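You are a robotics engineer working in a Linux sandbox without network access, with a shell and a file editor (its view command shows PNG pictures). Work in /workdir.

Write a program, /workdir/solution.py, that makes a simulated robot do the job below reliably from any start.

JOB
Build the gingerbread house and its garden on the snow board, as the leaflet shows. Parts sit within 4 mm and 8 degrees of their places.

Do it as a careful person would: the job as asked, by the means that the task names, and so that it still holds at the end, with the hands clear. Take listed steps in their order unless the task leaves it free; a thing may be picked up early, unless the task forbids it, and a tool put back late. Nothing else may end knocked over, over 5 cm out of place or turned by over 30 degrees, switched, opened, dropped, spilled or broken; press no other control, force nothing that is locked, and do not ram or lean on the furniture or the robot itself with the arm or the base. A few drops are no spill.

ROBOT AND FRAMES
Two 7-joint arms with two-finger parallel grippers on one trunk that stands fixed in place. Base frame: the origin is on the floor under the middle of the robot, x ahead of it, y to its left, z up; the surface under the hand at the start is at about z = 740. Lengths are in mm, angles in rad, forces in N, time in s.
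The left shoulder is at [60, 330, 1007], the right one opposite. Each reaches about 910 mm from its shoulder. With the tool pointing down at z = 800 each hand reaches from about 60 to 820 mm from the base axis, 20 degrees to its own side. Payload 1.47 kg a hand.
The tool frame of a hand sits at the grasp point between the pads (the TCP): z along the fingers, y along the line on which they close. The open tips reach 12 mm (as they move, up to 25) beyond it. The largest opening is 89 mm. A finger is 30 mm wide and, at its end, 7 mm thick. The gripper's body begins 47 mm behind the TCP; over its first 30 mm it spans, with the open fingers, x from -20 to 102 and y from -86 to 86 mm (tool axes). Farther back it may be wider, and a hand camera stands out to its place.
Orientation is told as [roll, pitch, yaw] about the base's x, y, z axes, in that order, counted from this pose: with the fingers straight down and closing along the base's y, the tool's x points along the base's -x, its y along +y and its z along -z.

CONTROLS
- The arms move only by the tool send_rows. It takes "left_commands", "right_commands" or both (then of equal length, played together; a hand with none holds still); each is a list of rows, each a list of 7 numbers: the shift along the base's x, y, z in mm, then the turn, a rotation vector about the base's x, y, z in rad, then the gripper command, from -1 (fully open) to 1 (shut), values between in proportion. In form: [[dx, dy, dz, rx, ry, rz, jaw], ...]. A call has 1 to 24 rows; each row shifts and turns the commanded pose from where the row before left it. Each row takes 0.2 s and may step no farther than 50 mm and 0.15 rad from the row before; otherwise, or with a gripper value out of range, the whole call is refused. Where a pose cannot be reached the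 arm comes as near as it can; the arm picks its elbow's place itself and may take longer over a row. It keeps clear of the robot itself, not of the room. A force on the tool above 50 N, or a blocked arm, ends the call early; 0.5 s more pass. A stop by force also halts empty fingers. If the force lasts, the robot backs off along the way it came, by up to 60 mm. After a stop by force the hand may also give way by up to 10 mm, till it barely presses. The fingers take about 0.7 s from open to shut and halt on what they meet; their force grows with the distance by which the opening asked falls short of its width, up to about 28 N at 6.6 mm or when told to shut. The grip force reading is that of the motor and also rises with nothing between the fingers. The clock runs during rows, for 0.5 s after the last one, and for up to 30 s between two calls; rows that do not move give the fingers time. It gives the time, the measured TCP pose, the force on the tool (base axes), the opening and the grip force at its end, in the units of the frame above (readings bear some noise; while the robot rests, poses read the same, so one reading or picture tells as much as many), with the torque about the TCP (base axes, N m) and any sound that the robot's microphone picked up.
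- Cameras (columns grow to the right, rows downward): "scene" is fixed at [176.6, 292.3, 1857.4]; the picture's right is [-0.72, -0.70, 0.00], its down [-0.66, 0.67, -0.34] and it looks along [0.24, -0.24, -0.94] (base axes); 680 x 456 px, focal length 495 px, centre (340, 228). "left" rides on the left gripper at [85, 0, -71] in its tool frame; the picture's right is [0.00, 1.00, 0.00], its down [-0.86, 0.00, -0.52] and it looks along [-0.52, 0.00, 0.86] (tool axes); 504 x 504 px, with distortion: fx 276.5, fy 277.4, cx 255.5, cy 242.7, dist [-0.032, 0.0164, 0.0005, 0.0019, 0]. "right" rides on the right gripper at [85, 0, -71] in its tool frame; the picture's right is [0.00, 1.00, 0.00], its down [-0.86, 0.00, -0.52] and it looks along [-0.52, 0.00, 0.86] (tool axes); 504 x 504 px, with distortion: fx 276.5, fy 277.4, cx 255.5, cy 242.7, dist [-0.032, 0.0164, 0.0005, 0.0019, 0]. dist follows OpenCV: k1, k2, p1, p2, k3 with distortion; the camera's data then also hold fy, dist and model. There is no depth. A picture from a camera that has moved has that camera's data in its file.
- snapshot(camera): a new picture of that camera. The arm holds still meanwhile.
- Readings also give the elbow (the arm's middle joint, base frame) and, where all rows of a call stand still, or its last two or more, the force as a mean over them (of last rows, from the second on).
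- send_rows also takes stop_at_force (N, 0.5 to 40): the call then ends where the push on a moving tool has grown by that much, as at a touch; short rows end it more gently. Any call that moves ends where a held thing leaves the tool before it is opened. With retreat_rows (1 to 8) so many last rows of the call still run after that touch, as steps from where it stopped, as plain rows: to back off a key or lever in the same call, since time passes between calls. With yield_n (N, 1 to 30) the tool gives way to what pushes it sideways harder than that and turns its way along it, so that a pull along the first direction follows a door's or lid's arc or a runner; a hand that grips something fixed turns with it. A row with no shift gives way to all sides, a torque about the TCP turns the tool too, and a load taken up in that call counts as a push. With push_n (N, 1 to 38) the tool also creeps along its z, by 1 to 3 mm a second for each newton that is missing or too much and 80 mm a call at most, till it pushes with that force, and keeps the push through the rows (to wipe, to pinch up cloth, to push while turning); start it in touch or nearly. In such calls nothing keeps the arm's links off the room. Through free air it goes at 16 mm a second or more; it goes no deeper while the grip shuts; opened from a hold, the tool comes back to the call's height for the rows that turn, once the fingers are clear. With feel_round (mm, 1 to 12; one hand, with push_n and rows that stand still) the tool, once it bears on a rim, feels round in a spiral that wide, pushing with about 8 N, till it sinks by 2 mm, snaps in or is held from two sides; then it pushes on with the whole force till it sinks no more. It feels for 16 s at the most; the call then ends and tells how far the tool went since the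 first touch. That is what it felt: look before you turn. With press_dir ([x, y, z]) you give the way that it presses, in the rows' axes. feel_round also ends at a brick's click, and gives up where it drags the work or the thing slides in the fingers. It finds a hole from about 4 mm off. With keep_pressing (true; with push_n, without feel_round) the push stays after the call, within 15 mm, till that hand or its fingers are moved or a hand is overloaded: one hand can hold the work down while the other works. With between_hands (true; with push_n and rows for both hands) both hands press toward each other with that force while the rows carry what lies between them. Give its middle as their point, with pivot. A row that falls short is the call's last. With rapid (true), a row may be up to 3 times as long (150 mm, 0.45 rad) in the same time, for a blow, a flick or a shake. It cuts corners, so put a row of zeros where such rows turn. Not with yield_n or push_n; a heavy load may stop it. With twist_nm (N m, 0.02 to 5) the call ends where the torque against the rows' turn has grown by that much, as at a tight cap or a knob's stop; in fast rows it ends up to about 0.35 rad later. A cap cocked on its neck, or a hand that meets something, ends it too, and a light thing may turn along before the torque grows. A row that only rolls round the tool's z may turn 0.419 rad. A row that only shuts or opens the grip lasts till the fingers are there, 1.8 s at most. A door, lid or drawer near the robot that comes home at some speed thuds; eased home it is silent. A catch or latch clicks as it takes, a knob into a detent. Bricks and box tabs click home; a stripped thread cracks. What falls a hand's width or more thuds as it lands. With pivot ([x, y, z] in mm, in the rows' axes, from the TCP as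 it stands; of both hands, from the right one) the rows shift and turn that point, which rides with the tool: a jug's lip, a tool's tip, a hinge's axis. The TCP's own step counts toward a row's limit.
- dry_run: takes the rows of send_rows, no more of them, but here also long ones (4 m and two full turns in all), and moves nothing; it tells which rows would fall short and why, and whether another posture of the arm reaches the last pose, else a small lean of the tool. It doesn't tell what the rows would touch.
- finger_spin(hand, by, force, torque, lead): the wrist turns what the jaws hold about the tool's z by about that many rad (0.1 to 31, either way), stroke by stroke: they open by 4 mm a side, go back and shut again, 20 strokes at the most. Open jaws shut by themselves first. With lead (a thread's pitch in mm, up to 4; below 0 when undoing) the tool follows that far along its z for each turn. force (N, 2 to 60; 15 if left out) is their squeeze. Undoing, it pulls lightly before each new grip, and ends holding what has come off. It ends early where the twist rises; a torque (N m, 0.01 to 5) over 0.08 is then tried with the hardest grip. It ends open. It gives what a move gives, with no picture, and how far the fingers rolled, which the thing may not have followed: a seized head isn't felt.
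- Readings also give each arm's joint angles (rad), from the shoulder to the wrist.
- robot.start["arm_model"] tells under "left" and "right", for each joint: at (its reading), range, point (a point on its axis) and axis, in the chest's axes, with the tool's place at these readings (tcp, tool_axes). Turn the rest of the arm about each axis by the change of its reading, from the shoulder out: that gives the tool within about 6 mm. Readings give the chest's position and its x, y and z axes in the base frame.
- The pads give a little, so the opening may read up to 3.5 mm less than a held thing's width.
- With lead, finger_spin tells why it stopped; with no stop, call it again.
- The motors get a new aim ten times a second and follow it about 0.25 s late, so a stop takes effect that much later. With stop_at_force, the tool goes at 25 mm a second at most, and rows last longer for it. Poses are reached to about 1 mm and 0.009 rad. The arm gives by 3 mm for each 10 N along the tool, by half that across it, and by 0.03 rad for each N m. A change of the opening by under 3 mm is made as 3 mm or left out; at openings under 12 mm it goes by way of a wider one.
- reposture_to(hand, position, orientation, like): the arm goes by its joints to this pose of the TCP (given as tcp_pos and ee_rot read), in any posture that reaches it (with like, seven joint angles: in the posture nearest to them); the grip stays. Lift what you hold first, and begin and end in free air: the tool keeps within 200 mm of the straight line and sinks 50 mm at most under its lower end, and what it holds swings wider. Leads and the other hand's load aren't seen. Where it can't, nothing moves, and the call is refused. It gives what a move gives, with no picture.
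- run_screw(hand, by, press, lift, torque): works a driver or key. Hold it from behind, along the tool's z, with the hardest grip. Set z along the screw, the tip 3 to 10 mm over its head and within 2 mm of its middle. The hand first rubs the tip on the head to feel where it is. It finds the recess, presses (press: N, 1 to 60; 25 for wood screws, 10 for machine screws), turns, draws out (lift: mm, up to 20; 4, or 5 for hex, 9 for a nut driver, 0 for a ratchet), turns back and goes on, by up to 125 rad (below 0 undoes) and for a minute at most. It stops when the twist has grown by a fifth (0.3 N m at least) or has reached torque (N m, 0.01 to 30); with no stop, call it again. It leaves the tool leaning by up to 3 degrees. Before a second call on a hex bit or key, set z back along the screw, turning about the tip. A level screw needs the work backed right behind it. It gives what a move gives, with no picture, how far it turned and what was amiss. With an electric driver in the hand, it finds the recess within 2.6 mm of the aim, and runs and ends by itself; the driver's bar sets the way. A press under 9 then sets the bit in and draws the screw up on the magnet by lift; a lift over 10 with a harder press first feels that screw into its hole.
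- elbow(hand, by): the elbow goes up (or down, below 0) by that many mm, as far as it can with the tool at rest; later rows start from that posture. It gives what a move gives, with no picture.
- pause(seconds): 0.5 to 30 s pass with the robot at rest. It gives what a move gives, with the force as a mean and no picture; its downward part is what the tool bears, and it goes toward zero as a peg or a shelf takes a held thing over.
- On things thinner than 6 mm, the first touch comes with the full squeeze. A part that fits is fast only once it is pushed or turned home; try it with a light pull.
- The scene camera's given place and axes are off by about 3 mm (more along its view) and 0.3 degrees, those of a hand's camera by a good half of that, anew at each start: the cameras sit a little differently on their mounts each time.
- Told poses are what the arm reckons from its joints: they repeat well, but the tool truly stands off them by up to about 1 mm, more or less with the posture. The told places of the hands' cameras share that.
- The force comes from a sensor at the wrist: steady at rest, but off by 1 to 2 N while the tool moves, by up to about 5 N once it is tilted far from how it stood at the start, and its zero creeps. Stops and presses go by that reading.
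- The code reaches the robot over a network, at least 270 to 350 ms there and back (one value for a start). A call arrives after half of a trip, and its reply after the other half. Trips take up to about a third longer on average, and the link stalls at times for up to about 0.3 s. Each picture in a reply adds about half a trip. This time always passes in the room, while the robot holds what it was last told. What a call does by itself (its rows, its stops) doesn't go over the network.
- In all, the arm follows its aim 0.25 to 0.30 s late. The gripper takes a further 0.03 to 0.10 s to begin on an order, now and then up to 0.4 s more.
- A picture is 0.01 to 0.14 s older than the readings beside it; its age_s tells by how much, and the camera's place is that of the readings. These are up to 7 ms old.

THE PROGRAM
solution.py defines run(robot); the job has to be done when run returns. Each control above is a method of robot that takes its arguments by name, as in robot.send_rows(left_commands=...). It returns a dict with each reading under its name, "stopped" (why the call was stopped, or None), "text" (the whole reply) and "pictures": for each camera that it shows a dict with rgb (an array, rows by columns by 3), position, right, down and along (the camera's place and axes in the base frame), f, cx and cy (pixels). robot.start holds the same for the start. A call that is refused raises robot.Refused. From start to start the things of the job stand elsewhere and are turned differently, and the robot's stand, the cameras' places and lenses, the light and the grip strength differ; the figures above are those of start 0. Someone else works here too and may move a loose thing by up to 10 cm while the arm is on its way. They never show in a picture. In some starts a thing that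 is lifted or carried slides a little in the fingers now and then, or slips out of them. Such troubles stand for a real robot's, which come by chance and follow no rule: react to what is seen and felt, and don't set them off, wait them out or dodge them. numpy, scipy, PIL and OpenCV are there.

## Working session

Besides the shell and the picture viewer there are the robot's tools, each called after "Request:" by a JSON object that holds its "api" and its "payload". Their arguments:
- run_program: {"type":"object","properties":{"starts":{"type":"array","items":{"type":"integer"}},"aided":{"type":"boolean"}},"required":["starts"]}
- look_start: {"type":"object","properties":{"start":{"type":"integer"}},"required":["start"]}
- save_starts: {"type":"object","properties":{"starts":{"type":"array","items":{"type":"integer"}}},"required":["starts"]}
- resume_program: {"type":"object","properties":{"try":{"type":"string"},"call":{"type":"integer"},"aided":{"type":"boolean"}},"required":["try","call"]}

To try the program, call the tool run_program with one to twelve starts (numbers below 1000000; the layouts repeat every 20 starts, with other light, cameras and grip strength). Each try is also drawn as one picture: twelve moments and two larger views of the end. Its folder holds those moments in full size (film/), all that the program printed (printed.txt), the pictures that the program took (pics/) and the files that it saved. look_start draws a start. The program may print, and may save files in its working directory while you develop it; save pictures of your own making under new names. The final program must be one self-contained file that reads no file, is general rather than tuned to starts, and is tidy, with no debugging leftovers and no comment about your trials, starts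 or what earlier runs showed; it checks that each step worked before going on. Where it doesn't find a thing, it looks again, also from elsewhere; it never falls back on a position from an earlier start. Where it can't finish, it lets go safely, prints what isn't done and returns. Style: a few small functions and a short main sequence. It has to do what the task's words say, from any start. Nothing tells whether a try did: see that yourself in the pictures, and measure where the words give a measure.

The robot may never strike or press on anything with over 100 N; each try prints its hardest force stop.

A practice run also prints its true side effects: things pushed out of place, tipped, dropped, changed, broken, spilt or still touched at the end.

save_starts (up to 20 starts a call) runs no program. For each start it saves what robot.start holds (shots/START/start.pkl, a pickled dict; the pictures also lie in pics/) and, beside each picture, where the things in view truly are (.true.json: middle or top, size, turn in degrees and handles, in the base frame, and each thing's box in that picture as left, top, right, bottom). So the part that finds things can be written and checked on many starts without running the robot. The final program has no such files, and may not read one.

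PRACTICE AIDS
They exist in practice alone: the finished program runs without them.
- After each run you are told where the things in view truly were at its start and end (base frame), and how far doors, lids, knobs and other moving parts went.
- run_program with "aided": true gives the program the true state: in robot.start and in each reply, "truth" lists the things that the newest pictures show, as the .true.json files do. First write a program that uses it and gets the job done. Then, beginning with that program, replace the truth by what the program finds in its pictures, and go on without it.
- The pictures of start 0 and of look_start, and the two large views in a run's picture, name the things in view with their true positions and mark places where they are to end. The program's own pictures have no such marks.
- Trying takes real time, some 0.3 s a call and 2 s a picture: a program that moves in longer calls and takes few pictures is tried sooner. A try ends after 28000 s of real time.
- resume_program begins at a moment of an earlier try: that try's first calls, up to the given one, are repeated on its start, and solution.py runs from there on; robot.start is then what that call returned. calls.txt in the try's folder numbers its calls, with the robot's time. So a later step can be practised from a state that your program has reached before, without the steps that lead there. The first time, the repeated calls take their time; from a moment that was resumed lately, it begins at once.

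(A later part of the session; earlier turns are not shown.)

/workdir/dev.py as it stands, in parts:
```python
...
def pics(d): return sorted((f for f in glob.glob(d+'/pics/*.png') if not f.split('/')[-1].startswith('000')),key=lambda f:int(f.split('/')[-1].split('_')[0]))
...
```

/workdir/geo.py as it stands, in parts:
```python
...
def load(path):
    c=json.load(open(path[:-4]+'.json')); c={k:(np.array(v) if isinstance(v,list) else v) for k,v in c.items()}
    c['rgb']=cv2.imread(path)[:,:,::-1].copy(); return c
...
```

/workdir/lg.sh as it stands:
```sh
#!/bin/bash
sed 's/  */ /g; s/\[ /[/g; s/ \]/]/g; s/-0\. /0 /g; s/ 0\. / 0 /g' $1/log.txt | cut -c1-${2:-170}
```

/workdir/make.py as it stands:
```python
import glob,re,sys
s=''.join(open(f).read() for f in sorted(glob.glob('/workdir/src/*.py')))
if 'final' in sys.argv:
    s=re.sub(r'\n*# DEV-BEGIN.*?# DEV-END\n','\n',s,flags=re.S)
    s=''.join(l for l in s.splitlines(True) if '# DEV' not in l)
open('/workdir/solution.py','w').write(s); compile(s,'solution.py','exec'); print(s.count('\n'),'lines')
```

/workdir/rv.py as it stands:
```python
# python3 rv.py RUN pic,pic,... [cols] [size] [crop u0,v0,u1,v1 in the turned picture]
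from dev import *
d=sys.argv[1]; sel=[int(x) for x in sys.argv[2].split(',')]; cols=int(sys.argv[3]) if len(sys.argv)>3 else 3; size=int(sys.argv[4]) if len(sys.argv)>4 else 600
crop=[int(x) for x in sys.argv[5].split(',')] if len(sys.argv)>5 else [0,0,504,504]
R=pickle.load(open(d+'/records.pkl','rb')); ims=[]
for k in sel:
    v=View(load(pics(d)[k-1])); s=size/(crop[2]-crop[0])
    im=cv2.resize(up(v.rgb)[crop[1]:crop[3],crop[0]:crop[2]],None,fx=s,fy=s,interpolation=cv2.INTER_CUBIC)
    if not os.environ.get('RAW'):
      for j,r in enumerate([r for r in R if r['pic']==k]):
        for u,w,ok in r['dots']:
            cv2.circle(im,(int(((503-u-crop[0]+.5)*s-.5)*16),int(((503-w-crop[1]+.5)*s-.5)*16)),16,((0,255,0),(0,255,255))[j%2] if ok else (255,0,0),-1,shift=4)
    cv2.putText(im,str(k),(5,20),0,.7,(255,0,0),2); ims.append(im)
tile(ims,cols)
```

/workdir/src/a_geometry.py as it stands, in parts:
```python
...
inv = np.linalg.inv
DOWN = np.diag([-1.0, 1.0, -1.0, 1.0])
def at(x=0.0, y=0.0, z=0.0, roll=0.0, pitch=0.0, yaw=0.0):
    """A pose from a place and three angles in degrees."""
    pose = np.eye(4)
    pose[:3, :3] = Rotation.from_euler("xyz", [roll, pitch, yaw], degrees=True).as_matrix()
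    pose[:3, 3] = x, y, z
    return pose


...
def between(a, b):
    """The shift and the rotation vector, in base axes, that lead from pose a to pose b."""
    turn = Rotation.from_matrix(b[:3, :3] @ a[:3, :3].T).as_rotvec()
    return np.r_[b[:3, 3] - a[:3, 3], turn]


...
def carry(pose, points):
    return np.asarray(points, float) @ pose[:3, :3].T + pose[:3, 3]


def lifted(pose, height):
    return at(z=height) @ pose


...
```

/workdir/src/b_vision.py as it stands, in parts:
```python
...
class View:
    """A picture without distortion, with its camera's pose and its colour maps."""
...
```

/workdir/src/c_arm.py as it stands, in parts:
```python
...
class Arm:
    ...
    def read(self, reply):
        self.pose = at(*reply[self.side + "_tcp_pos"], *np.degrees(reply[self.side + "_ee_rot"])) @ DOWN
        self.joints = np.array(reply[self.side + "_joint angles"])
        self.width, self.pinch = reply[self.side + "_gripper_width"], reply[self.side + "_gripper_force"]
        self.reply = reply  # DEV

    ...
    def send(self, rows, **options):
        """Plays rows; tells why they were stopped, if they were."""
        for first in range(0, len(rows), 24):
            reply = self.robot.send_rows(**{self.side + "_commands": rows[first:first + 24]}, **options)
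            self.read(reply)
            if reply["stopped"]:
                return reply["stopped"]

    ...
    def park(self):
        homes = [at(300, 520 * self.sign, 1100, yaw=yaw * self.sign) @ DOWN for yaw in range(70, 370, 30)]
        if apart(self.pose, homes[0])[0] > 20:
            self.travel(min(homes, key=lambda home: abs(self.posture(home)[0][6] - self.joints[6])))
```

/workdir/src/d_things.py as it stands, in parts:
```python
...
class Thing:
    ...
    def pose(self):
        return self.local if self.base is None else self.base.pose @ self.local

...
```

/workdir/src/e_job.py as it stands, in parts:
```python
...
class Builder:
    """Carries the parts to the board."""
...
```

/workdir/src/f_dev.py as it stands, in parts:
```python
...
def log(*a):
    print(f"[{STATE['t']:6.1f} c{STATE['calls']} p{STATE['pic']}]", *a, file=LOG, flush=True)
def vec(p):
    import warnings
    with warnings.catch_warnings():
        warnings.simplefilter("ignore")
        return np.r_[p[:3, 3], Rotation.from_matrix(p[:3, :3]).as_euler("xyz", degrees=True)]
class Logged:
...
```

```bash
cd /workdir && python3 st.py 015 "lolli" 3 | cut -c1-190; python3 st.py 015 "wall|upper" 2 | grep -v " 0 FAIL" | cut -c1-150
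```

```text
100 p171 red lollipop l -39/0 17 FAIL (-0.3 -0.5 z14 w-0.1|h -0.0 0.1 0.47) (-0.2 0.3 z14 w-0.2|h 0.0 -0.1 0.45) (-1.9 -0.2 z14 w0.4|h -0.0 -0.0 0.33) [-3.   0.4  1.3]
100 p191 red lollipop l -39/0 17 FAIL (-0.6 -1.3 z16 w-0.1|h 0.0 -0.0 0.39) (0.8 0.5 z15 w-0.2|h 0.0 -0.0 0.63) (-1.9 -0.1 z15 w0.1|h -0.0 -0.0 0.44) [-2.1  0.4  0.1]
100 p210 yellow lollipop r -39/0 2 ok (-0.7 -0.3 z13 w-0.0|h -0.0 -0.0 0.41) (-0.4 0.9 z1 w-0.1|h 0.0 0.0 0.42) [ 0.1 -1.2 -0.2]
101 p311 red lollipop r -39/0 1 ok (-0.2 -0.0 z-1 w0.0|h -0.0 -0.0 0.35) [-1.9  0.6  1.8]
101 p315 yellow lollipop r -39/0 3 ok (-0.1 0.1 z6 w-0.5|h -0.0 -0.0 0.56) (0.2 1.3 z5 w-0.3|h -0.0 0.0 0.51) (-0.5 -1.3 z4 w0.2|h -0.0 -0.0 0.39) [ 1.8 -0.8  4.6]
102 p140 red lollipop r -39/0 0 FAIL  
102 p141 red lollipop r -39/0 0 FAIL  
102 p141 yellow lollipop l -39/0 0 FAIL  
102 p142 yellow lollipop l -39/0 0 FAIL  
103 p186 red lollipop l -39/0 1 ok (-0.0 -0.5 z-0 w0.2|h 0.0 0.0 0.76) [-1.1  0.7  0.4]
103 p190 yellow lollipop r -30/0 17 FAIL (0.4 0.7 z11 w-0.1|h 0.0 0.0 0.38) (0.5 1.6 z11 w-0.0|h 0.0 0.0 0.28) (-2.1 0.8 z9 w-0.1|h -0.0 -0.1 0.54) [-2.7 -0.1  2.3]
103 p209 yellow lollipop r -30/0 16 ok (-0.2 0.2 z11 w-0.1|h 0.0 0.1 0.67) (0.2 0.7 z11 w-0.1|h 0.0 0.1 0.61) (2.6 -0.3 z-3 w-0.0|h -0.0 0.0 0.50) [-1.6  0.5  2.9]
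106 p144 red lollipop r -39/0 1 ok (-0.4 -0.2 z-0 w-0.1|h 0.0 0.0 0.52) [-1.1 -0.5  1.4]
106 p148 yellow lollipop r -39/0 4 ok (0.4 -0.2 z8 w0.4|h -0.0 -0.0 0.34) (0.7 0.3 z6 w-0.2|h 0.0 0.0 0.41) (1.1 0.8 z4 w-0.2|h 0.0 0.0 0.50) [-9.7 -0.   4.1]
109 p88 red lollipop l -39/0 1 ok (0.5 -0.5 z0 w-0.2|h 0.0 0.0 0.38) [-0.   0.2  0.5]
109 p93 yellow lollipop l -39/0 1 ok (0.4 0.3 z0 w-0.1|h -0.0 0.0 0.60) [ 0.4 -0.3  0.3]
111 p203 red lollipop l -39/0 13 ok (0.1 -0.1 z9 w0.1|h 0.0 0.0 0.28) (0.3 1.1 z9 w-0.4|h 0.0 0.0 0.22) (0.7 -1.5 z2 w-0.1|h -0.0 0.0 0.22) [ 0.7  0.1 10.2]
111 p219 yellow lollipop r -30/0 0 FAIL  
111 p226 yellow lollipop r -39/0 0 FAIL  
114 p163 red lollipop l -30/0 1 ok (-0.0 -0.3 z-0 w0.2|h 0.0 0.1 0.40) [-1.4 -0.1 -0.6]
114 p168 yellow lollipop r -39/0 2 ok (-0.5 -0.1 z11 w-0.1|h -0.0 -0.0 0.57) (0.4 0.3 z-1 w-0.0|h -0.0 -0.0 0.51) [ 0.1 -0.9  0.1]
117 p179 red lollipop l -39/0 17 FAIL (-0.2 -0.3 z12 w-0.1|h 0.0 0.0 0.31) (-0.1 0.3 z12 w0.0|h -0.0 -0.0 0.48) (-2.5 0.2 z11 w-0.0|h -0.0 -0.1 0.36) [-3.4 -0.6  1.3]
117 p199 red lollipop l -39/0 4 ok (0.0 0.6 z12 w0.2|h -0.0 0.0 0.25) (0.4 1.3 z12 w-0.1|h -0.0 -0.1 0.71) (0.8 0.4 z0 w0.1|h -0.0 0.0 0.32) [0.3 0.4 0.2]
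117 p206 yellow lollipop l -39/0 17 FAIL (-0.7 0.5 z12 w0.1|h 0.0 -0.0 0.65) (-0.1 1.1 z12 w-0.3|h 0.0 0.0 0.61) (-1.7 0.1 z9 w-0.1|h -0.0 -0.0 0.32) [-1.7 -0.3  2.9]
117 p225 yellow lollipop l -39/0 4 ok (-0.3 0.2 z12 w0.4|h -0.0 -0.0 0.66) (0.7 0.4 z12 w-0.1|h -0.0 -0.0 0.52) (0.5 0.2 z-1 w-0.3|h -0.0 0.0 0.38) [-0.9  0.2  1.1]
118 p116 red lollipop l -30/0 1 ok (0.3 -0.8 z-2 w-0.1|h 0.0 0.1 0.59) [0.1 0.4 1.7]
118 p121 yellow lollipop l -39/0 1 ok (0.2 -0.6 z-0 w0.2|h -0.0 0.0 0.39) [0.8 0.5 1. ]
100 p67 right wall l 0/0 1 ok (0.0 0.2 z-2 w-0.4|h -0.1 0.4 0.75) [-0.2  0.5  2. ]
100 p101 upper tree r 0/0 1 ok (0.2 0.1 z4 w-0.1|h -0.1 0.1 0.33) [-0.   0.4 -3.1]
100 p105 upper tree r 0/0 1 ok (-0.7 0.5 z2 w-0.0|h -0.2 0.1 0.92) [-0.1  0.2 -2.4]
101 p24 right wall l 0/180 17 FAIL (0.6 -0.7 z77 w0.2|h 0.0 0.2 0.12) (-1.7 0.2 z73 w0.5|h -0.1 0.1 0.70) [-1.1  0.2 -3.1]
101 p51 left wall l 0/180 17 FAIL (2.0 0.1 z42 w0.2|h 0.0 0.2 0.34) (-2.2 0.1 z70 w-0.3|h -0.0 -0.1 0.30) [-1.2 -0.   0.4]
101 p71 left wall l 0/180 17 FAIL (0.1 0.2 z51 w0.1|h -0.0 0.1 0.63) (-1.8 -0.4 z45 w0.3|h -0.1 -0.1 0.65) [-2.5  0.2 -7.1]
101 p241 upper tree r 0/180 3 ok (0.0 -0.4 z6 w-0.0|h -0.1 -0.1 0.89) (-0.4 -0.0 z3 w-0.1|h -0.1 -0.2 0.79) [ 2.  -0.2 -4. ]
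101 p247 upper tree r 0/180 1 ok (-0.6 0.2 z1 w-0.2|h 0.2 -0.1 0.77) [ 1.  -0.4  0.3]
102 p30 right wall l 0/0 2 ok (-0.7 0.6 z43 w-0.2|h 0.0 0.1 0.35) (-0.7 2.0 z2 w0.4|h 0.0 0.0 0.35) [ 1.4 -0.   0.5]
102 p35 left wall l 0/0 1 ok (-0.9 2.3 z1 w0.4|h -0.0 -0.2 0.28) [0.6 0.3 0.6]
102 p70 upper tree r 0/0 1 ok (-0.2 0.2 z-0 w-0.1|h -0.1 0.1 0.43) [ 0.6 -0.6  0.4]
102 p74 upper tree r 0/0 1 ok (-1.4 -0.1 z-1 w0.0|h -0.0 0.0 0.10) [ 0.  -0.2  1. ]
103 p14 right wall l 0/0 1 ok (0.1 0.0 z1 w0.1|h 0.0 0.0 0.00) [-1.8  0.4 -0. ]
103 p18 left wall l 0/0 1 ok (-0.6 0.9 z2 w-0.0|h 0.0 -0.1 0.60) [-0.5  0.1 -0.9]
103 p127 upper tree r 0/180 1 ok (0.5 0.5 z-0 w-0.1|h 0.1 0.1 0.27) [1.8 0.7 1.2]
103 p131 upper tree r 0/180 1 ok (0.5 0.3 z-1 w-0.4|h 0.1 0.2 0.81) [2.3 0.6 1.1]
106 p14 right wall l 0/180 1 ok (-0.9 -0.8 z-1 w0.2|h 0.0 -0.1 0.65) [ 2.8 -0.3  2.7]
106 p18 left wall l 0/180 1 ok (-0.9 -1.3 z0 w0.2|h 0.0 0.0 0.07) [-0.7 -0.1  1.1]
106 p105 upper tree r 0/180 1 ok (-0.5 0.8 z0 w0.1|h 0.0 -0.1 0.90) [ 1.2  0.1 -1.5]
106 p109 upper tree r 0/180 1 ok (0.3 0.5 z-3 w-0.1|h 0.1 0.1 0.87) [3.4 0.9 2. ]
109 p8 right wall l 0/180 1 ok (0.6 -0.3 z-1 w-0.1|h 0.0 -1.5 0.70) [-1.9 -0.2  0.9]
111 p48 right wall l 0/0 1 ok (0.6 -0.1 z-1 w0.1|h -0.1 -0.3 0.72) [ 0.9 -0.2  1.3]
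111 p181 upper tree r 0/0 1 ok (-1.2 1.1 z1 w-0.1|h -0.3 0.7 0.94) [ 0.7 -0.7 -2.8]
111 p185 upper tree r 0/0 1 ok (-1.7 1.1 z-3 w-0.1|h -0.3 0.4 0.96) [-0.1 -0.4  1.4]
114 p18 right wall l 0/0 1 ok (-1.4 0.2 z2 w0.1|h -0.0 -0.6 0.40) [-1.  -0.4 -0.6]
114 p22 left wall l 0/0 1 ok (-0.6 0.6 z-0 w0.3|h -0.0 -0.2 0.58) [-2.1 -0.1  1.3]
114 p138 upper tree r 0/0 1 ok (0.6 -0.2 z-0 w-0.1|h -0.1 -0.2 0.57) [-2.  -0.9 -0.8]
114 p142 upper tree r 0/0 1 ok (0.6 0.1 z-0 w0.2|h 0.1 -0.1 0.01) [-0.4  0.  -0. ]
117 p42 right wall l 0/0 1 ok (-1.0 -0.7 z-1 w0.2|h 0.1 0.1 0.60) [ 2.1 -0.8  1.6]
117 p151 upper tree r 0/180 1 ok (-0.6 0.1 z-1 w-0.1|h 0.0 0.0 0.03) [ 1.  -0.9 -0.6]
117 p155 upper tree r 0/180 1 ok (0.6 0.3 z-3 w-0.1|h -0.1 -0.1 0.92) [ 2.5 -1.6  2.5]
118 p41 right wall l 0/0 1 ok (-0.9 -0.3 z4 w-0.1|h 0.0 -0.3 0.47) [ 3.1  0.6 -0.6]
118 p45 left wall l 0/0 1 ok (0.8 -0.1 z-1 w-0.1|h -0.0 -0.0 0.00) [-0.1  0.1  1.1]
118 p95 upper tree r 20/0 1 ok (0.4 -0.3 z-1 w-0.0|h -0.1 0.2 0.97) [ 1.8  0.2 -0.6]
118 p99 upper tree r 0/0 1 ok (-1.4 -0.8 z-2 w0.1|h -0.2 -0.0 0.83) [ 0.7 -0.7  2.3]
```

```bash
cd /workdir && ./lg.sh runs/015_start101 190 | grep -v "find\|wide" | grep -E "p15[56]\]" | cut -c1-190; ./lg.sh runs/015_start111 190 | grep -v "find\|wide" | grep -E "p(219|22[0-6])\]" | cut -c1-190;  ./lg.sh runs/015_start102 330 | grep -E "p14[01]\]" | head -7
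```

```text
[1208.9 c809 p155] FAIL it does not stay in place [('snow board', [426.0, -66.0, 750.0], -84.0, 0), ('gable wall', [495.0, -58.0, 816.0], -84.0, 0), ('gable wall', [407.0, -63.0, 828.0], -87
[1208.9 c809 p155] == roof panel
[1208.9 c809 p155] plan roof panel: right cost 0.44 grip [0. 4.5 33.8 0 0. 180.] goal [33.59 23. 88.91 45. 0 90.]
[1221.0 c815 p156] fit roof panel d [0.73 1.02 -0.85 -0.02 0 0.08] share 0.93 n 303 true: [0.2 0.2 -0.5] yaw 0 tilt 0/0
[1229.6 c820 p156] STOP send_rows stopped in row 1 (right hand): the held thing left the tool; the commanded pose is now the measured one
[1229.6 c820 p156] grip 0.8 width 17.6 force 1.7
[1232.0 c822 p156] grip 1.5 width 17.2 force 2.4
[1234.5 c824 p156] grip 2.2 width 17.2 force 4.3
[1239.4 c827 p156] STOP send_rows stopped in row 11 (right hand): the held thing left the tool; the commanded pose is now the measured one
[1239.4 c827 p156] TEXT ['heard: thud']
[1239.4 c827 p156] FAIL insert stopped in row 11 (right hand): the held thing left the tool; the commanded pose is now the measured one 0.0 15.3
[1243.3 c830 p156] FAIL stopped in row 11 (right hand): the held thing left the tool; the commanded pose is now the measured one [('snow board', [426.0, -66.0, 750.0], -84.0, 0), ('gable wal
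[1243.3 c830 p156] == roof panel
[1243.3 c830 p156] plan roof panel: right cost 0.24 grip [0. 4.5 33.8 0 0. 180.] goal [33.59 23. 88.91 45. 0 90.]
[1704.6 c1143 p219] fit snow board d [-0.65 -0.24 -0.02 0.01 -0.01 -0.2] share 0.54 n 345 
[1704.6 c1143 p219] fit red lollipop d [0.09 0.89 0.83 -0.1 -0.04 0.01] share 0.09 n 70 true: [0.7 -44.9 -25.5] yaw 73 tilt 78/0
[1704.6 c1143 p219] == yellow lollipop
[1704.6 c1143 p219] plan yellow lollipop: right cost 1.03 grip [-17.36 0 11.06 0 -30. 0.] goal [27. -80. 32. 0 0. 45.]
[1722.2 c1150 p220] fit yellow lollipop d [-0.56 -0.39 -2.68 1.06 0 -0.22] share 0.76 n 114 true: [-0.9 2. -2.] yaw 88 tilt 78/78
[1730.6 c1155 p220] grip 0.8 width 22.0 force 4.5
[1740.5 c1160 p221] fit snow board d [3.34 -1.03 -0.23 0.01 0.02 2.17] share 0.29 n 374 
[1800.9 c1189 p226] STOP send_rows stopped in row 6 (right hand): the held thing left the tool; the commanded pose is now the measured one
[1800.9 c1189 p226] TEXT ['heard: thud, thud']
[1800.9 c1189 p226] FAIL insert stopped in row 6 (right hand): the held thing left the tool; the commanded pose is now the measured one 0.1 19.7
[1804.7 c1192 p226] FAIL stopped in row 6 (right hand): the held thing left the tool; the commanded pose is now the measured one [('snow board', [377.0, 68.0, 750.0], 179.0, 0), ('gable wall
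[1804.7 c1192 p226] == yellow lollipop
[1804.7 c1192 p226] plan yellow lollipop: right cost 0.19 grip [-18.87 0 8.21 0 -39. 0.] goal [27. -80. 32. 0 0. -15.]
[1087.1 c725 p140] fit garden rack d [0.02 0.16 -0.1 0.01 -0.02 -0.01] share 0.95 n 81 
[1087.1 c725 p140] hand fence d [0. 0 -0.02 0 -0.01 0.] sq 0.013 share 0.39 n 88 pinch 8.1 true: [-0.3 -6. -0.8] yaw 1 tilt 12/0
[1087.1 c725 p140] wide fence d [0.02 6.08 -0.09 3.04 -0.4 0.43] share 0.72
[1090.7 c727 p140] aside (-2.2, 0) at [-1.67 0.43 11.26 0.23 -0.1 -0.3] F [0.1, -0.6, 1.2]
[1091.7 c728 p140] FAIL it does not go in [('snow board', [407.0, 52.0, 750.0], -92.0, 0), ('gable wall', [477.0, 50.0, 815.0], 88.0, 0), ('gable wall', [387.0, 53.0, 815.0], 88.0, 0), ('chocolate door panel', [374.0, 54.0, 778.0], 88.0, 0), ('lower tree piece', [391.0, 166.0, 775.0], -93.0, 0), ('lower tree piece', [383.0, -60.
[1100.8 c733 p140] == red lollipop
[1100.8 c733 p140] plan red lollipop: right cost 0.67 grip [-17.86 0 3.8 0 -78. 0.] goal [-261.83 -123.78 -7.54 -0.17 77.98 -88.17]
```

View /workdir/runs/015_start102/film.png

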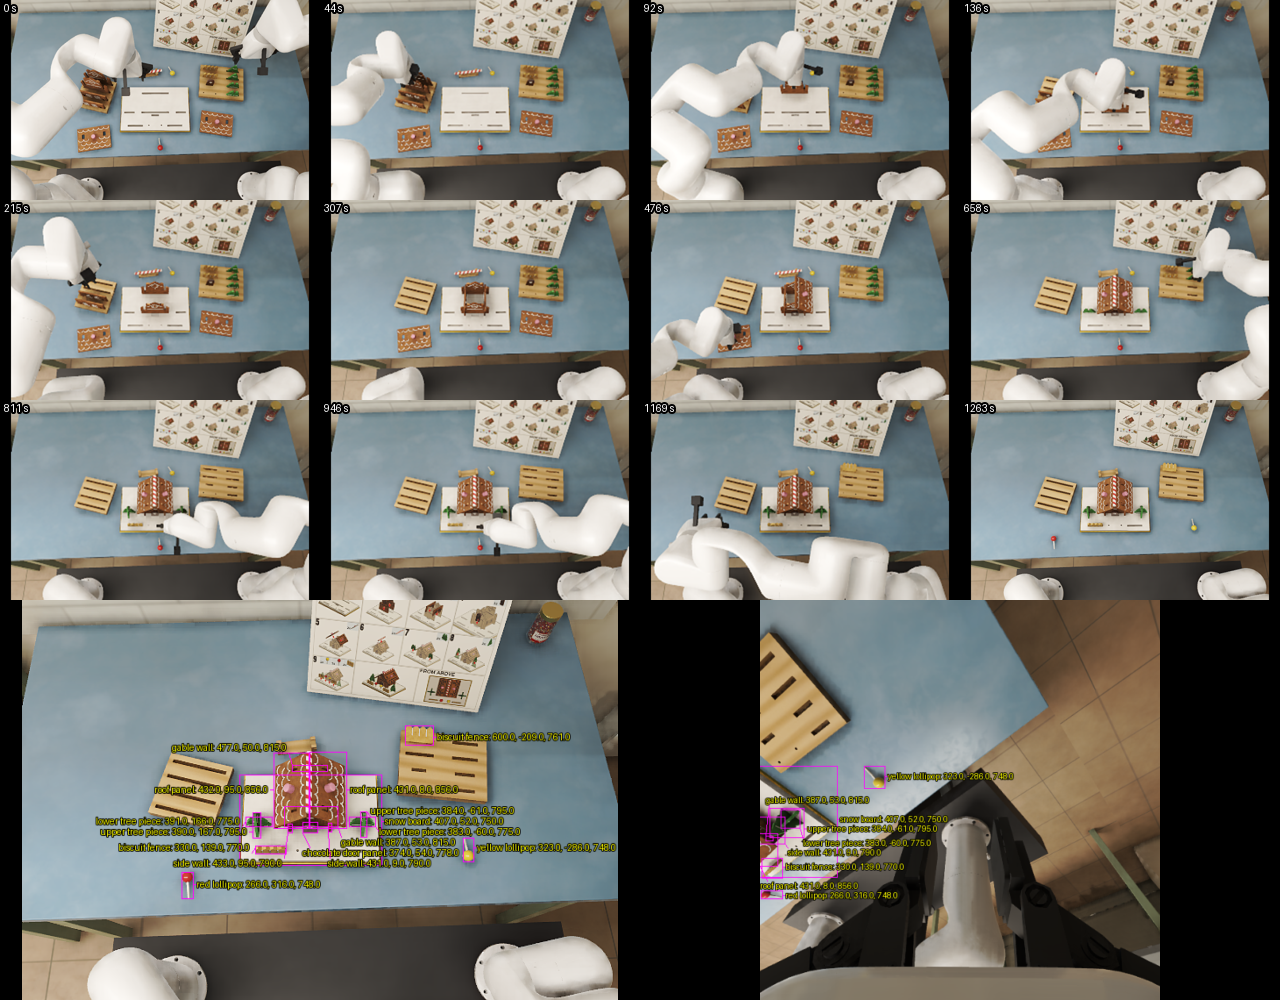

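```bash
cd /workdir && cat > st5.py <<'EOF'
import re,sys,glob
for d in sorted(glob.glob(f'runs/{sys.argv[1]}*')):
    blocks=re.split(r'\n(?=\[[^\]]*\] == )',open(d+'/log.txt').read())
    for b in blocks[1:]:
        L=b.split('\n'); name=L[0].split('== ')[1]
        h=[l for l in L if ' hand '+name in l and 'true: [' in l]; f=[l for l in L if ' fit '+name in l and 'true: [' in l]
        v=lambda l:[float(x) for x in l.split('true: [')[1].split(']')[0].split()]
        z=[v(l) for l in h]
        if z and min(a[2] for a in z)<-2.5: print(d[-3:],name,'pick',f'{v(f[0])[2]:.0f}' if f else '-','|',' '.join(f'{a[0]:.0f},{a[2]:.0f}' for a in z[:24]),'tilt',h[0].split('tilt')[1])
EOF
python3 st5.py 015
```

```text
100 front gable pick 1 | -0,2 0,3 2,2 2,0 2,1 3,2 2,0 2,1 2,2 2,2 2,1 2,1 3,2 3,2 3,2 3,1 2,1 2,2 4,-5 tilt  0/0
100 door pick -0 | -0,-3 -0,2 -0,2 0,3 tilt  1/0
100 roof panel pick -0 | -1,-3 -2,1 tilt  45/45
100 lower tree pick 0 | -0,-3 1,-3 0,-3 tilt  1/0
100 upper tree pick 0 | 0,-4 -0,-3 tilt  0/0
100 fence pick 0 | -0,-3 -0,0 tilt  1/0
100 fence pick 0 | -1,1 -1,1 0,1 -0,2 -1,2 0,3 0,1 -0,-1 0,0 0,2 -0,-0 -0,0 -0,1 -0,1 -1,1 0,0 1,1 -1,-1 1,-5 0,0 tilt  0/0
101 right wall pick 1 | 1,-4 1,-3 -1,-5 -1,-5 -1,-4 -1,-4 -1,-4 -0,-4 -2,-3 -1,-3 -1,-4 -1,-3 -1,-3 -1,-3 -1,-2 -1,-3 -1,-3 -2,-3 -1,-3 tilt  0/0
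101 left wall pick 1 | 1,0 -2,-0 -2,-0 -1,-4 -2,-3 -1,-2 -1,-3 -2,-3 -1,-3 -2,-3 -2,-2 -2,-2 -2,-2 -2,-2 -1,-1 -0,-0 -1,0 -1,0 -1,0 tilt  0/0
101 left wall pick -9 | -0,-10 -1,-8 -1,-8 -2,-8 -1,-7 -2,-7 -1,-7 -1,-7 -1,-8 -2,-8 -2,-8 -2,-7 -1,-7 -2,-7 -2,-7 -2,-7 -3,-7 -2,-7 tilt  1/0
101 lower tree pick -0 | 0,-9 -3,-17 tilt  1/0
101 lower tree pick -21 | -2,-22 tilt  15/0
101 lower tree pick -0 | 0,0 -2,-3 -1,-1 -1,-0 -1,-1 -1,-0 -0,-0 -0,0 -0,1 -1,1 0,2 -0,3 0,3 0,3 -0,4 -1,4 -0,4 0,4 -0,4 -0,4 0,1 1,1 -0,1 1,1 tilt  1/1
101 upper tree pick 1 | 3,-6 3,-6 2,-6 2,-4 tilt  1/0
101 fence pick 1 | 0,-5 -0,-3 -0,0 -0,-2 -0,-2 -0,-2 -0,-2 -1,-0 -1,-1 -0,-1 -0,-1 0,-1 -0,-1 tilt  7/0
106 lower tree pick -0 | -1,-7 -5,-12 tilt  2/0
106 lower tree pick -17 | -4,-18 tilt  16/0
106 lower tree pick -0 | 1,1 1,1 1,2 1,1 1,1 2,1 -2,-1 -1,0 -1,-1 -1,-0 -1,-3 -2,-2 -1,-3 -1,-3 -2,-1 -2,0 -2,-0 -2,-1 -3,-1 -3,0 -3,0 -3,-0 -2,0 -3,0 tilt  1/0
106 lower tree pick 1 | -3,-0 -2,-4 -3,-4 -2,-3 -2,-5 -2,-5 -3,-4 -3,-5 -2,-4 -2,-5 -3,-4 -3,-4 -3,-4 -3,-4 -2,-5 -2,-4 -2,-4 -2,-5 -3,-6 tilt  0/0
109 back gable pick -0 | -1,-6 -1,-5 tilt  1/0
109 roof panel pick -0 | -1,-6 -0,1 tilt  46/45
109 lower tree pick 0 | -1,-3 -2,-2 -1,-2 -2,-3 -2,-2 -1,-4 -2,-2 -2,-2 -2,-3 -2,-2 -2,-2 -2,-1 -1,-2 -2,-1 -2,-1 -4,-3 -4,-3 -3,-2 -3,-4 -4,-2 -3,-2 -3,-2 -3,-2 -3,-2 tilt  1/0
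109 lower tree pick -10 | 5,-12 tilt  16/0
109 fence pick 1 | -1,-5 -1,-0 -0,-0 tilt  1/0
111 lower tree pick -0 | 1,-8 2,-8 2,-8 1,-8 2,-9 tilt  1/0
111 lower tree pick -1 | 1,-1 0,-4 3,-5 4,-5 4,-7 4,-7 4,-7 4,-7 4,-7 4,-7 5,-7 4,-6 5,-7 5,-6 5,-6 4,-6 4,-6 5,-6 4,-6 tilt  0/0
111 lower tree pick -13 | 2,-14 tilt  15/0
111 upper tree pick -0 | 1,-4 1,-3 tilt  0/0
114 roof panel pick -0 | 1,1 1,0 0,-0 1,-1 2,-1 1,-3 1,-2 tilt  45/45
```

```bash
cd /workdir && cat > st6.py <<'EOF'
from dev import *
import json
for d in sorted(glob.glob(f'runs/{sys.argv[1]}*')):
    R=pickle.load(open(d+'/records.pkl','rb')); P=pics(d); seen={}
    for r in R: seen[r['pic']]=r
    D=[]
    for k,r in seen.items():
        j=json.load(open(P[k-1][:-4]+'.json')); D.append(np.r_[k,carry(inv(r['tool']),j['position'])-[85,0,-71],j.get('age_s',0)])
    D=np.array(D); D[:,1:4]-=np.median(D[:,1:4],0); n=np.linalg.norm(D[:,1:4],axis=1)
    print(d[-3:],len(D),'>1mm',(n>1).sum(),'>3mm',(n>3).sum(),'max',D[n.argmax()].round(2), 'age',D[:,4].min(),D[:,4].max())
print(j)
EOF
python3 st6.py 015
```

```text
100 207 >1mm 88 >3mm 0 max [68.   -1.22 -1.59  0.64  0.05] age 0.018 0.053
101 254 >1mm 75 >3mm 0 max [128.     1.44  -1.26  -1.12   0.05] age 0.021 0.055
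102 138 >1mm 41 >3mm 0 max [104.    -0.01   0.1    1.8    0.03] age 0.012 0.048
103 216 >1mm 66 >3mm 0 max [ 5.   -0.44  1.87  1.42  0.04] age 0.014 0.048
106 151 >1mm 37 >3mm 0 max [26.    1.99  0.68 -1.39  0.09] age 0.068 0.105
109 96 >1mm 34 >3mm 0 max [13.   -0.26  1.54 -0.91  0.02] age 0.013 0.05
111 190 >1mm 80 >3mm 0 max [198.     0.26   1.33   2.16   0.03] age 0.014 0.047
114 164 >1mm 54 >3mm 0 max [ 3.    0.35 -1.63  2.31  0.03] age 0.016 0.048
117 230 >1mm 163 >3mm 0 max [84.   -2.3   1.46  1.12  0.03] age 0.02 0.053
118 125 >1mm 63 >3mm 0 max [45.    0.21  1.6  -1.72  0.08] age 0.07 0.103
{'position': [421.5, -38.2, 870.2], 'right': [-0.9167, 0.3995, 0.0006], 'down': [0.135, 0.3083, 0.9416], 'along': [0.376, 0.8633, -0.3366], 'f': 276.5, 'cx': 255.5, 'cy': 242.7, 'fy': 277.4, 'dist': [-0.032, 0.0164, 0.0005, 0.0019, 0], 'model': 'radial', 'age_s': 0.089}
```

```bash
cd /workdir && cat > st6.py <<'EOF'
from dev import *
import json
d=sys.argv[1]
R=pickle.load(open(d+'/records.pkl','rb')); P=pics(d); seen={}
for r in R: seen[r['pic']]=r
for k,r in list(seen.items())[:int(sys.argv[2])]:
    p=load(P[k-1]); raw=View(p).pose; m=inv(r['tool'])@raw
    print(k,r['name'][:10],vec(r['tool']@DOWN).round(0),'cam in tool',m[:3,3].round(2),m[:3,2].round(4),m[:3,0].round(4))
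EOF
python3 st6.py runs/015_start117 14; python3 - <<'EOF'
import json,glob
print(json.load(open(sorted(glob.glob('/workdir/runs/015_start117/pics/*left.json'))[0])))
EOF
```

```text
3 back gable [708. 300. 947.   0.   0. -97.] cam in tool [ 87.35   1.12 -69.2 ] [-0.52 -0.    0.86] [0. 1. 0.]
4 back gable [392.  55. 956.   0.   0.  94.] cam in tool [ 84.42  -1.17 -70.57] [-0.52  0.    0.86] [-0.  1. -0.]
5 back gable [397.  57. 894.  -0.   0.  95.] cam in tool [ 84.08  -1.47 -71.19] [-0.52  0.    0.86] [ 0.  1. -0.]
6 back gable [396.  57. 894.  -0.   0.  95.] cam in tool [ 83.99  -1.41 -71.12] [-0.52  0.    0.86] [-0.  1. -0.]
7 back gable [396.  56. 895.  -0.   0.  95.] cam in tool [ 84.16  -0.93 -71.23] [-0.52 -0.    0.86] [-0.  1.  0.]
8 back gable [397.  57. 895.   0.   0.  95.] cam in tool [ 84.01  -1.56 -71.41] [-0.52 -0.    0.86] [-0.  1. -0.]
9 back gable [397.  59. 895.   0.   0.  95.] cam in tool [ 84.08  -1.27 -70.92] [-0.52  0.    0.85] [ 0.  1. -0.]
10 back gable [396.  55. 895.  -0.  -0.  95.] cam in tool [ 83.72  -0.99 -71.15] [-0.52 -0.    0.86] [-0.  1.  0.]
11 back gable [396.  59. 895.   0.   0.  95.] cam in tool [ 84.27  -1.15 -71.21] [-0.52  0.    0.86] [-0.  1. -0.]
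12 back gable [397.  58. 894.  -0.   1.  92.] cam in tool [ 83.98  -0.84 -71.05] [-0.52 -0.    0.86] [-0.  1. -0.]
13 back gable [396.  55. 895.  -1.   1.  93.] cam in tool [ 84.48  -0.94 -70.02] [-0.52  0.    0.85] [-0.  1. -0.]
14 back gable [397.  55. 893.  -1.   1.  92.] cam in tool [ 84.03  -1.41 -71.15] [-0.52 -0.    0.86] [-0.  1.  0.]
15 back gable [394.  56. 893.  -1.   1.  92.] cam in tool [ 84.26  -1.2  -71.1 ] [-0.52  0.    0.86] [ 0.  1. -0.]
16 back gable [397.  57. 893.   0.   1.  92.] cam in tool [ 84.1   -1.28 -71.4 ] [-0.52 -0.    0.86] [-0.  1. -0.]
{'position': [379.8, 179.0, 1126.4], 'right': [0.0016, 1.0, -0.0017], 'down': [0.8565, -0.0005, 0.5162], 'along': [0.5162, -0.0024, -0.8565], 'f': 276.5, 'cx': 255.5, 'cy': 242.7, 'fy': 277.4, 'dist': [-0.032, 0.0164, 0.0005, 0.0019, 0], 'model': 'radial', 'age_s': 0.052}
```

```bash
cd /workdir
cat > src/g_exp.py <<'EOF'


def run(robot):
    robot = Logged(robot)
    B = Builder(robot)
    arm = B.arms[0]; B.arms[1].park()
    aim = arm.pose.copy()
    rng = np.random.default_rng(1)
    def go(goal, step, still=0, pauses=2, tag=""):
        nonlocal aim
        keep = arm.pose; arm.pose = aim
        rows = arm.rows([goal], step) + [[0, 0, 0, 0, 0, 0, arm.jaw]] * still
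        arm.pose = keep
        arm.send(rows); aim = goal
        out = [between(goal, arm.pose)]
        for _ in range(pauses):
            arm.read(robot.pause(seconds=0.5)); out.append(between(goal, arm.pose))
        log(tag, " | ".join(f"{o[:3].round(1)} {np.degrees(o[3:]).round(2)}" for o in out))
    for k, (x, y, yaw) in enumerate([(450, 50, 90), (600, 350, 120), (420, 0, 180), (520, 100, 70)]):
        p = at(x, y, 960, yaw=yaw) @ DOWN
        go(p, 45, still=2 * (k % 2), pauses=3, tag="fast")
        go(lifted(p, -35), 45, tag="down35 fast")
        go(lifted(p, -60), 5, tag="down25 slow")
        for j in range(3):
            q = at(*rng.uniform(-3, 3, 2), 0) @ p
            go(lifted(q, -55), 8, pauses=1, tag=" up+side")
            go(lifted(q, -62), 0.7, pauses=1, tag=" creep")
        go(lifted(p, 80), 45, pauses=0, tag="up")
    print(" \n" * 1200)
EOF
python3 make.py
```

```text
1004 lines
```

Request:
{"api": "run_program", "payload": {"starts": [117]}}

```text
start 117: the program ran to its end; ended at 153 s after 94 calls; force stops 0; side effects: none; picture: runs/016_start117/film.png
truly, at the start (base frame, mm): snow board middle [464.0, 63.0, 750.0], turned 95.0 degrees; gable wall middle [708.0, 307.0, 814.0], turned -98.0 degrees; gable wall middle [746.0, 302.0, 814.0], turned -98.0 degrees; chocolate door panel middle [585.0, -181.0, 777.0], turned -80.0 degrees; lower tree piece middle [564.0, -291.0, 774.0], turned -80.0 degrees; lower tree piece middle [603.0, -284.0, 774.0], turned -80.0 degrees; biscuit fence middle [624.0, -174.0, 769.0], turned -80.0 degrees; biscuit fence middle [664.0, -167.0, 769.0], turned -80.0 degrees; side wall middle [633.0, 317.0, 777.0], turned -98.0 degrees; roof panel middle [496.0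, 419.0, 751.0], turned 58.0 degrees; upper tree piece middle [643.0, -277.0, 781.0], turned -80.0 degrees; side wall middle [671.0, 312.0, 777.0], turned -98.0 degrees; roof panel middle [418.0, -262.0, 751.0], turned -179.0 degrees; upper tree piece middle [682.0, -270.0, 781.0], turned -80.0 degrees; red lollipop middle [748.0, -271.0, 748.0], turned 173.0 degrees; yellow lollipop middle [346.0, -160.0, 748.0], turned 144.0 degrees
truly, at the end (base frame, mm): snow board middle [464.0, 63.0, 750.0], turned 95.0 degrees; gable wall middle [708.0, 307.0, 814.0], turned -98.0 degrees; gable wall middle [746.0, 302.0, 814.0], turned -98.0 degrees; chocolate door panel middle [585.0, -181.0, 777.0], turned -80.0 degrees; lower tree piece middle [564.0, -291.0, 774.0], turned -80.0 degrees; lower tree piece middle [603.0, -284.0, 774.0], turned -80.0 degrees; biscuit fence middle [624.0, -174.0, 769.0], turned -80.0 degrees; biscuit fence middle [664.0, -167.0, 769.0], turned -80.0 degrees; side wall middle [633.0, 317.0, 777.0], turned -98.0 degrees; roof panel middle [496.0, 419.0, 751.0], turned 58.0 degrees; upper tree piece middle [643.0, -277.0, 781.0], turned -80.0 degrees; side wall middle [671.0, 312.0, 777.0], turned -98.0 degrees; roof panel middle [418.0, -262.0, 751.0], turned -179.0 degrees; upper tree piece middle [682.0, -270.0, 781.0], turned -80.0 degrees; red lollipop middle [748.0, -271.0, 748.0], turned 173.0 degrees; yellow lollipop middle [346.0, -160.0, 748.0], turned 144.0 degrees
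```

```bash
cd /workdir && ./lg.sh runs/016_start117 200 | cut -d']' -f2- | sed 's/-0\.\]/0]/g; s/ 0\.\]/ 0]/g'
```

```text
 fast [0.1 1. 0.3] [0 0.11 0.01] | [-0.8 0.2 0.4] [0. 0.11 -0.1] | [-0.8 0.2 0.4] [0. 0.11 -0.1] | [-0.8 0.2 0.4] [0. 0.11 -0.1]
 down35 fast [-0.2 0.5 0.3] [0 0.17 0.01] | [-0.6 0.4 0.2] [0. 0.11 -0.1] | [-0.6 0.4 0.2] [0. 0.11 -0.1]
 down25 slow [-0.3 0.6 0.2] [0. 0.17 -0.1] | [-0.2 0.6 0.5] [0. 0.11 -0.1] | [-0.3 0.6 0.5] [0. 0.11 -0.1]
 up+side [-0.5 0.7 0.6] [0. 0.11 -0.1] | [-0.6 0.6 0.3] [0. 0.11 -0.1]
 creep [-0.5 0.4 0.6] [0. 0.11 -0.1] | [-0.5 0.3 0.8] [0. 0.11 -0.1]
 up+side [-0.8 0.2 0.3] [0. 0.11 -0.1] | [-0.7 0.2 0.3] [0. 0.11 -0.1]
 creep [-0.8 0.1 0.7] [0. 0.11 -0.1] | [-0.8 0.1 0.9] [0. 0.11 -0.1]
 up+side [-0.5 0.5 0.2] [0. 0.11 -0.1] | [-0.3 0.6 0.3] [0. 0.11 -0.1]
 creep [-0.3 0.3 0.7] [0. 0.11 -0.1] | [-0.3 0.3 0.9] [0. 0.11 -0.1]
 up [-0.3 0.9 0.7] [0. 0 -0.1]
 fast [-0.1 0.3 0.3] [0.08 0.31 -0.08] | [0.3 -0.1 0.3] [0.08 0.31 -0.08] | [0.3 -0.1 0.3] [0.08 0.31 -0.08] | [0.3 -0.1 0.3] [0.08 0.31 -0.08]
 down35 fast [0.3 0.8 0.2] [0.1 0.06 -0.08] | [-0.1 0.5 0.4] [0.1 0.06 -0.08] | [-0.1 0.5 0.3] [0.1 0.06 -0.08]
 down25 slow [0.3 0.2 0] [0.1 0.06 -0.08] | [0.1 0.3 0.6] [0.1 0.06 -0.08] | [0.1 0.3 0.6] [0.1 0.06 -0.08]
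 up+side [-0.4 0 0.4] [0.1 0.06 -0.08] | [-0.4 0 0.3] [0.1 0.06 -0.08]
 creep [0.3 0.3 0.7] [0.1 0.06 -0.08] | [0.4 0.3 0.8] [0.1 0.06 -0.08]
 up+side [-0.2 0.5 0.4] [0.1 0.06 -0.08] | [-0.1 0.6 0.2] [0.1 0.06 -0.08]
 creep [0.1 0.1 0.5] [0.1 0.06 -0.08] | [0.2 0.1 0.7] [0.1 0.06 -0.08]
 up+side [-0.2 0.5 0.5] [0.03 -0.05 -0.08] | [0.4 0.3 0.4] [0.1 0.06 -0.08]
 creep [0 0.2 0.7] [0.1 0.06 -0.08] | [0 0.2 0.7] [0.1 0.06 -0.08]
 up [-0.6 0 0.1] [0.03 -0.05 -0.08]
 fast [0.4 0.1 0.5] [0.23 0 -0.09] | [0. -0.2 0.5] [0. 0.11 -0.32] | [0. -0.2 0.5] [0. 0.11 -0.32] | [0. -0.2 0.5] [0. 0.11 -0.32]
 down35 fast [-0.2 0.1 0.5] [0. 0.11 -0.32] | [-0.2 0.2 0.4] [0. 0.11 -0.32] | [-0.2 0.2 0.4] [0. 0.11 -0.32]
 down25 slow [-0.1 0.2 0.4] [0. 0.11 -0.32] | [-0.2 0.1 0.4] [0. 0.11 -0.32] | [-0.2 0.1 0.3] [0. 0.11 -0.32]
 up+side [-0.1 -0.1 0.3] [0. 0 -0.32] | [0. -0.1 0.1] [0. 0.11 -0.32]
 creep [0. 0 0.5] [0. 0.11 -0.32] | [-0.1 0 0.6] [0. 0.11 -0.32]
 up+side [-0.3 -0.3 0.5] [0. 0 -0.32] | [-0.2 -0.2 0.4] [0. 0.11 -0.32]
 creep [-0.1 -0.1 0.1] [0. 0.11 -0.32] | [0 -0.2 0.3] [0. 0.11 -0.32]
 up+side [-0.3 0.2 0.8] [0. 0 -0.32] | [-0.2 0.2 0.5] [0. 0.11 -0.32]
 creep [0 0.2 0.1] [0. 0.11 -0.32] | [0.1 0.1 0.3] [0. 0.11 -0.32]
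 up [-0.3 -0.1 0.9] [0. 0 -0.32]
 fast [-1.4 -0.7 0.7] [-0.07 0.15 -0.16] | [-1.3 -0.7 0.8] [-0.07 0.15 -0.16] | [-1.3 -0.7 0.8] [-0.07 0.15 -0.16] | [-1.3 -0.7 0.8] [-0.07 0.15 -0.16]
 down35 fast [-0.5 -0.2 0.6] [-0.07 0.15 -0.1] | [-0.8 -0.4 0.8] [-0.07 0.15 -0.1] | [-0.8 -0.4 0.7] [-0.07 0.15 -0.1]
 down25 slow [-0.7 -0.9 0.4] [-0.07 0.15 -0.1] | [-0.7 -0.9 0.6] [-0.07 0.15 -0.1] | [-0.7 -0.9 0.6] [-0.07 0.15 -0.1]
 up+side [-1.1 -0.3 0.7] [-0.11 0.04 -0.1] | [-1. -0.4 0.4] [-0.07 0.15 -0.1]
 creep [-1. -0.7 0.9] [-0.07 0.15 -0.1] | [-1. -0.7 0.9] [-0.07 0.15 -0.1]
 up+side [-0.8 -0.6 0.3] [-0.11 0.04 -0.1] | [-0.8 -0.8 0.4] [-0.07 0.15 -0.1]
 creep [-0.4 -0.9 0.7] [-0.07 0.15 -0.1] | [-0.3 -1. 0.9] [-0.07 0.15 -0.1]
 up+side [-1.3 -0.8 0.7] [-0.07 0.15 -0.21] | [-1. -0.7 0.6] [-0.07 0.15 -0.1]
 creep [-0.8 -0.3 0.4] [-0.07 0.15 -0.1] | [-0.7 -0.3 0.7] [-0.07 0.15 -0.1]
 up [-1. -0.5 0] [-0.07 0.15 -0.21]
```

```bash
cd /workdir && RAW=1 python3 rv.py runs/015_start117 182,183,184,202,203,209 3 420 170,20,340,190 && cp tmp/a.png tmp/b.png && python3 rv.py runs/015_start117 182,209 2 504
```

```text
(no output)
```

View /workdir/tmp/a.png

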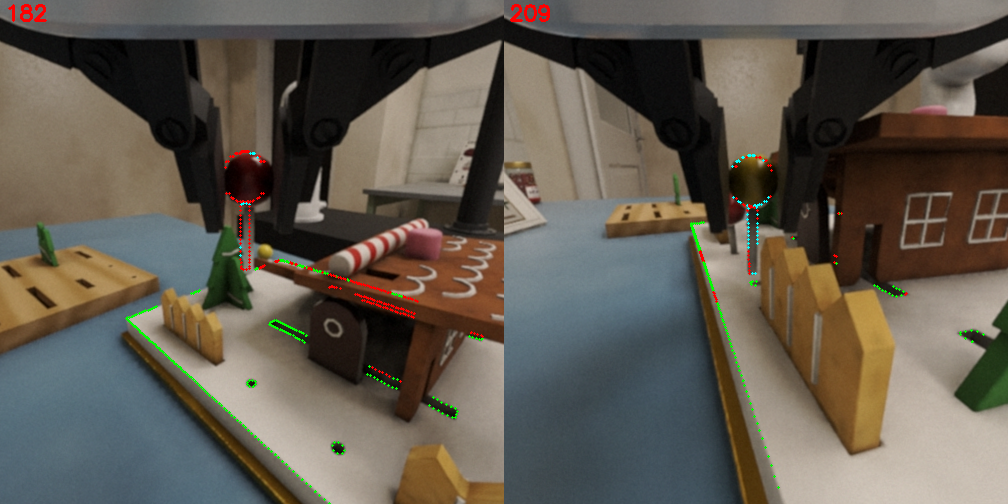

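```bash
cd /workdir && RAW=1 python3 rv.py runs/015_start117 183,184,203,210 4 320 180,140,320,300 && python3 - <<'EOF'
from PIL import Image
im=Image.open('/workdir/tmp/a.png'); print(im.size)
EOF
```

```text
(1280, 366)
```

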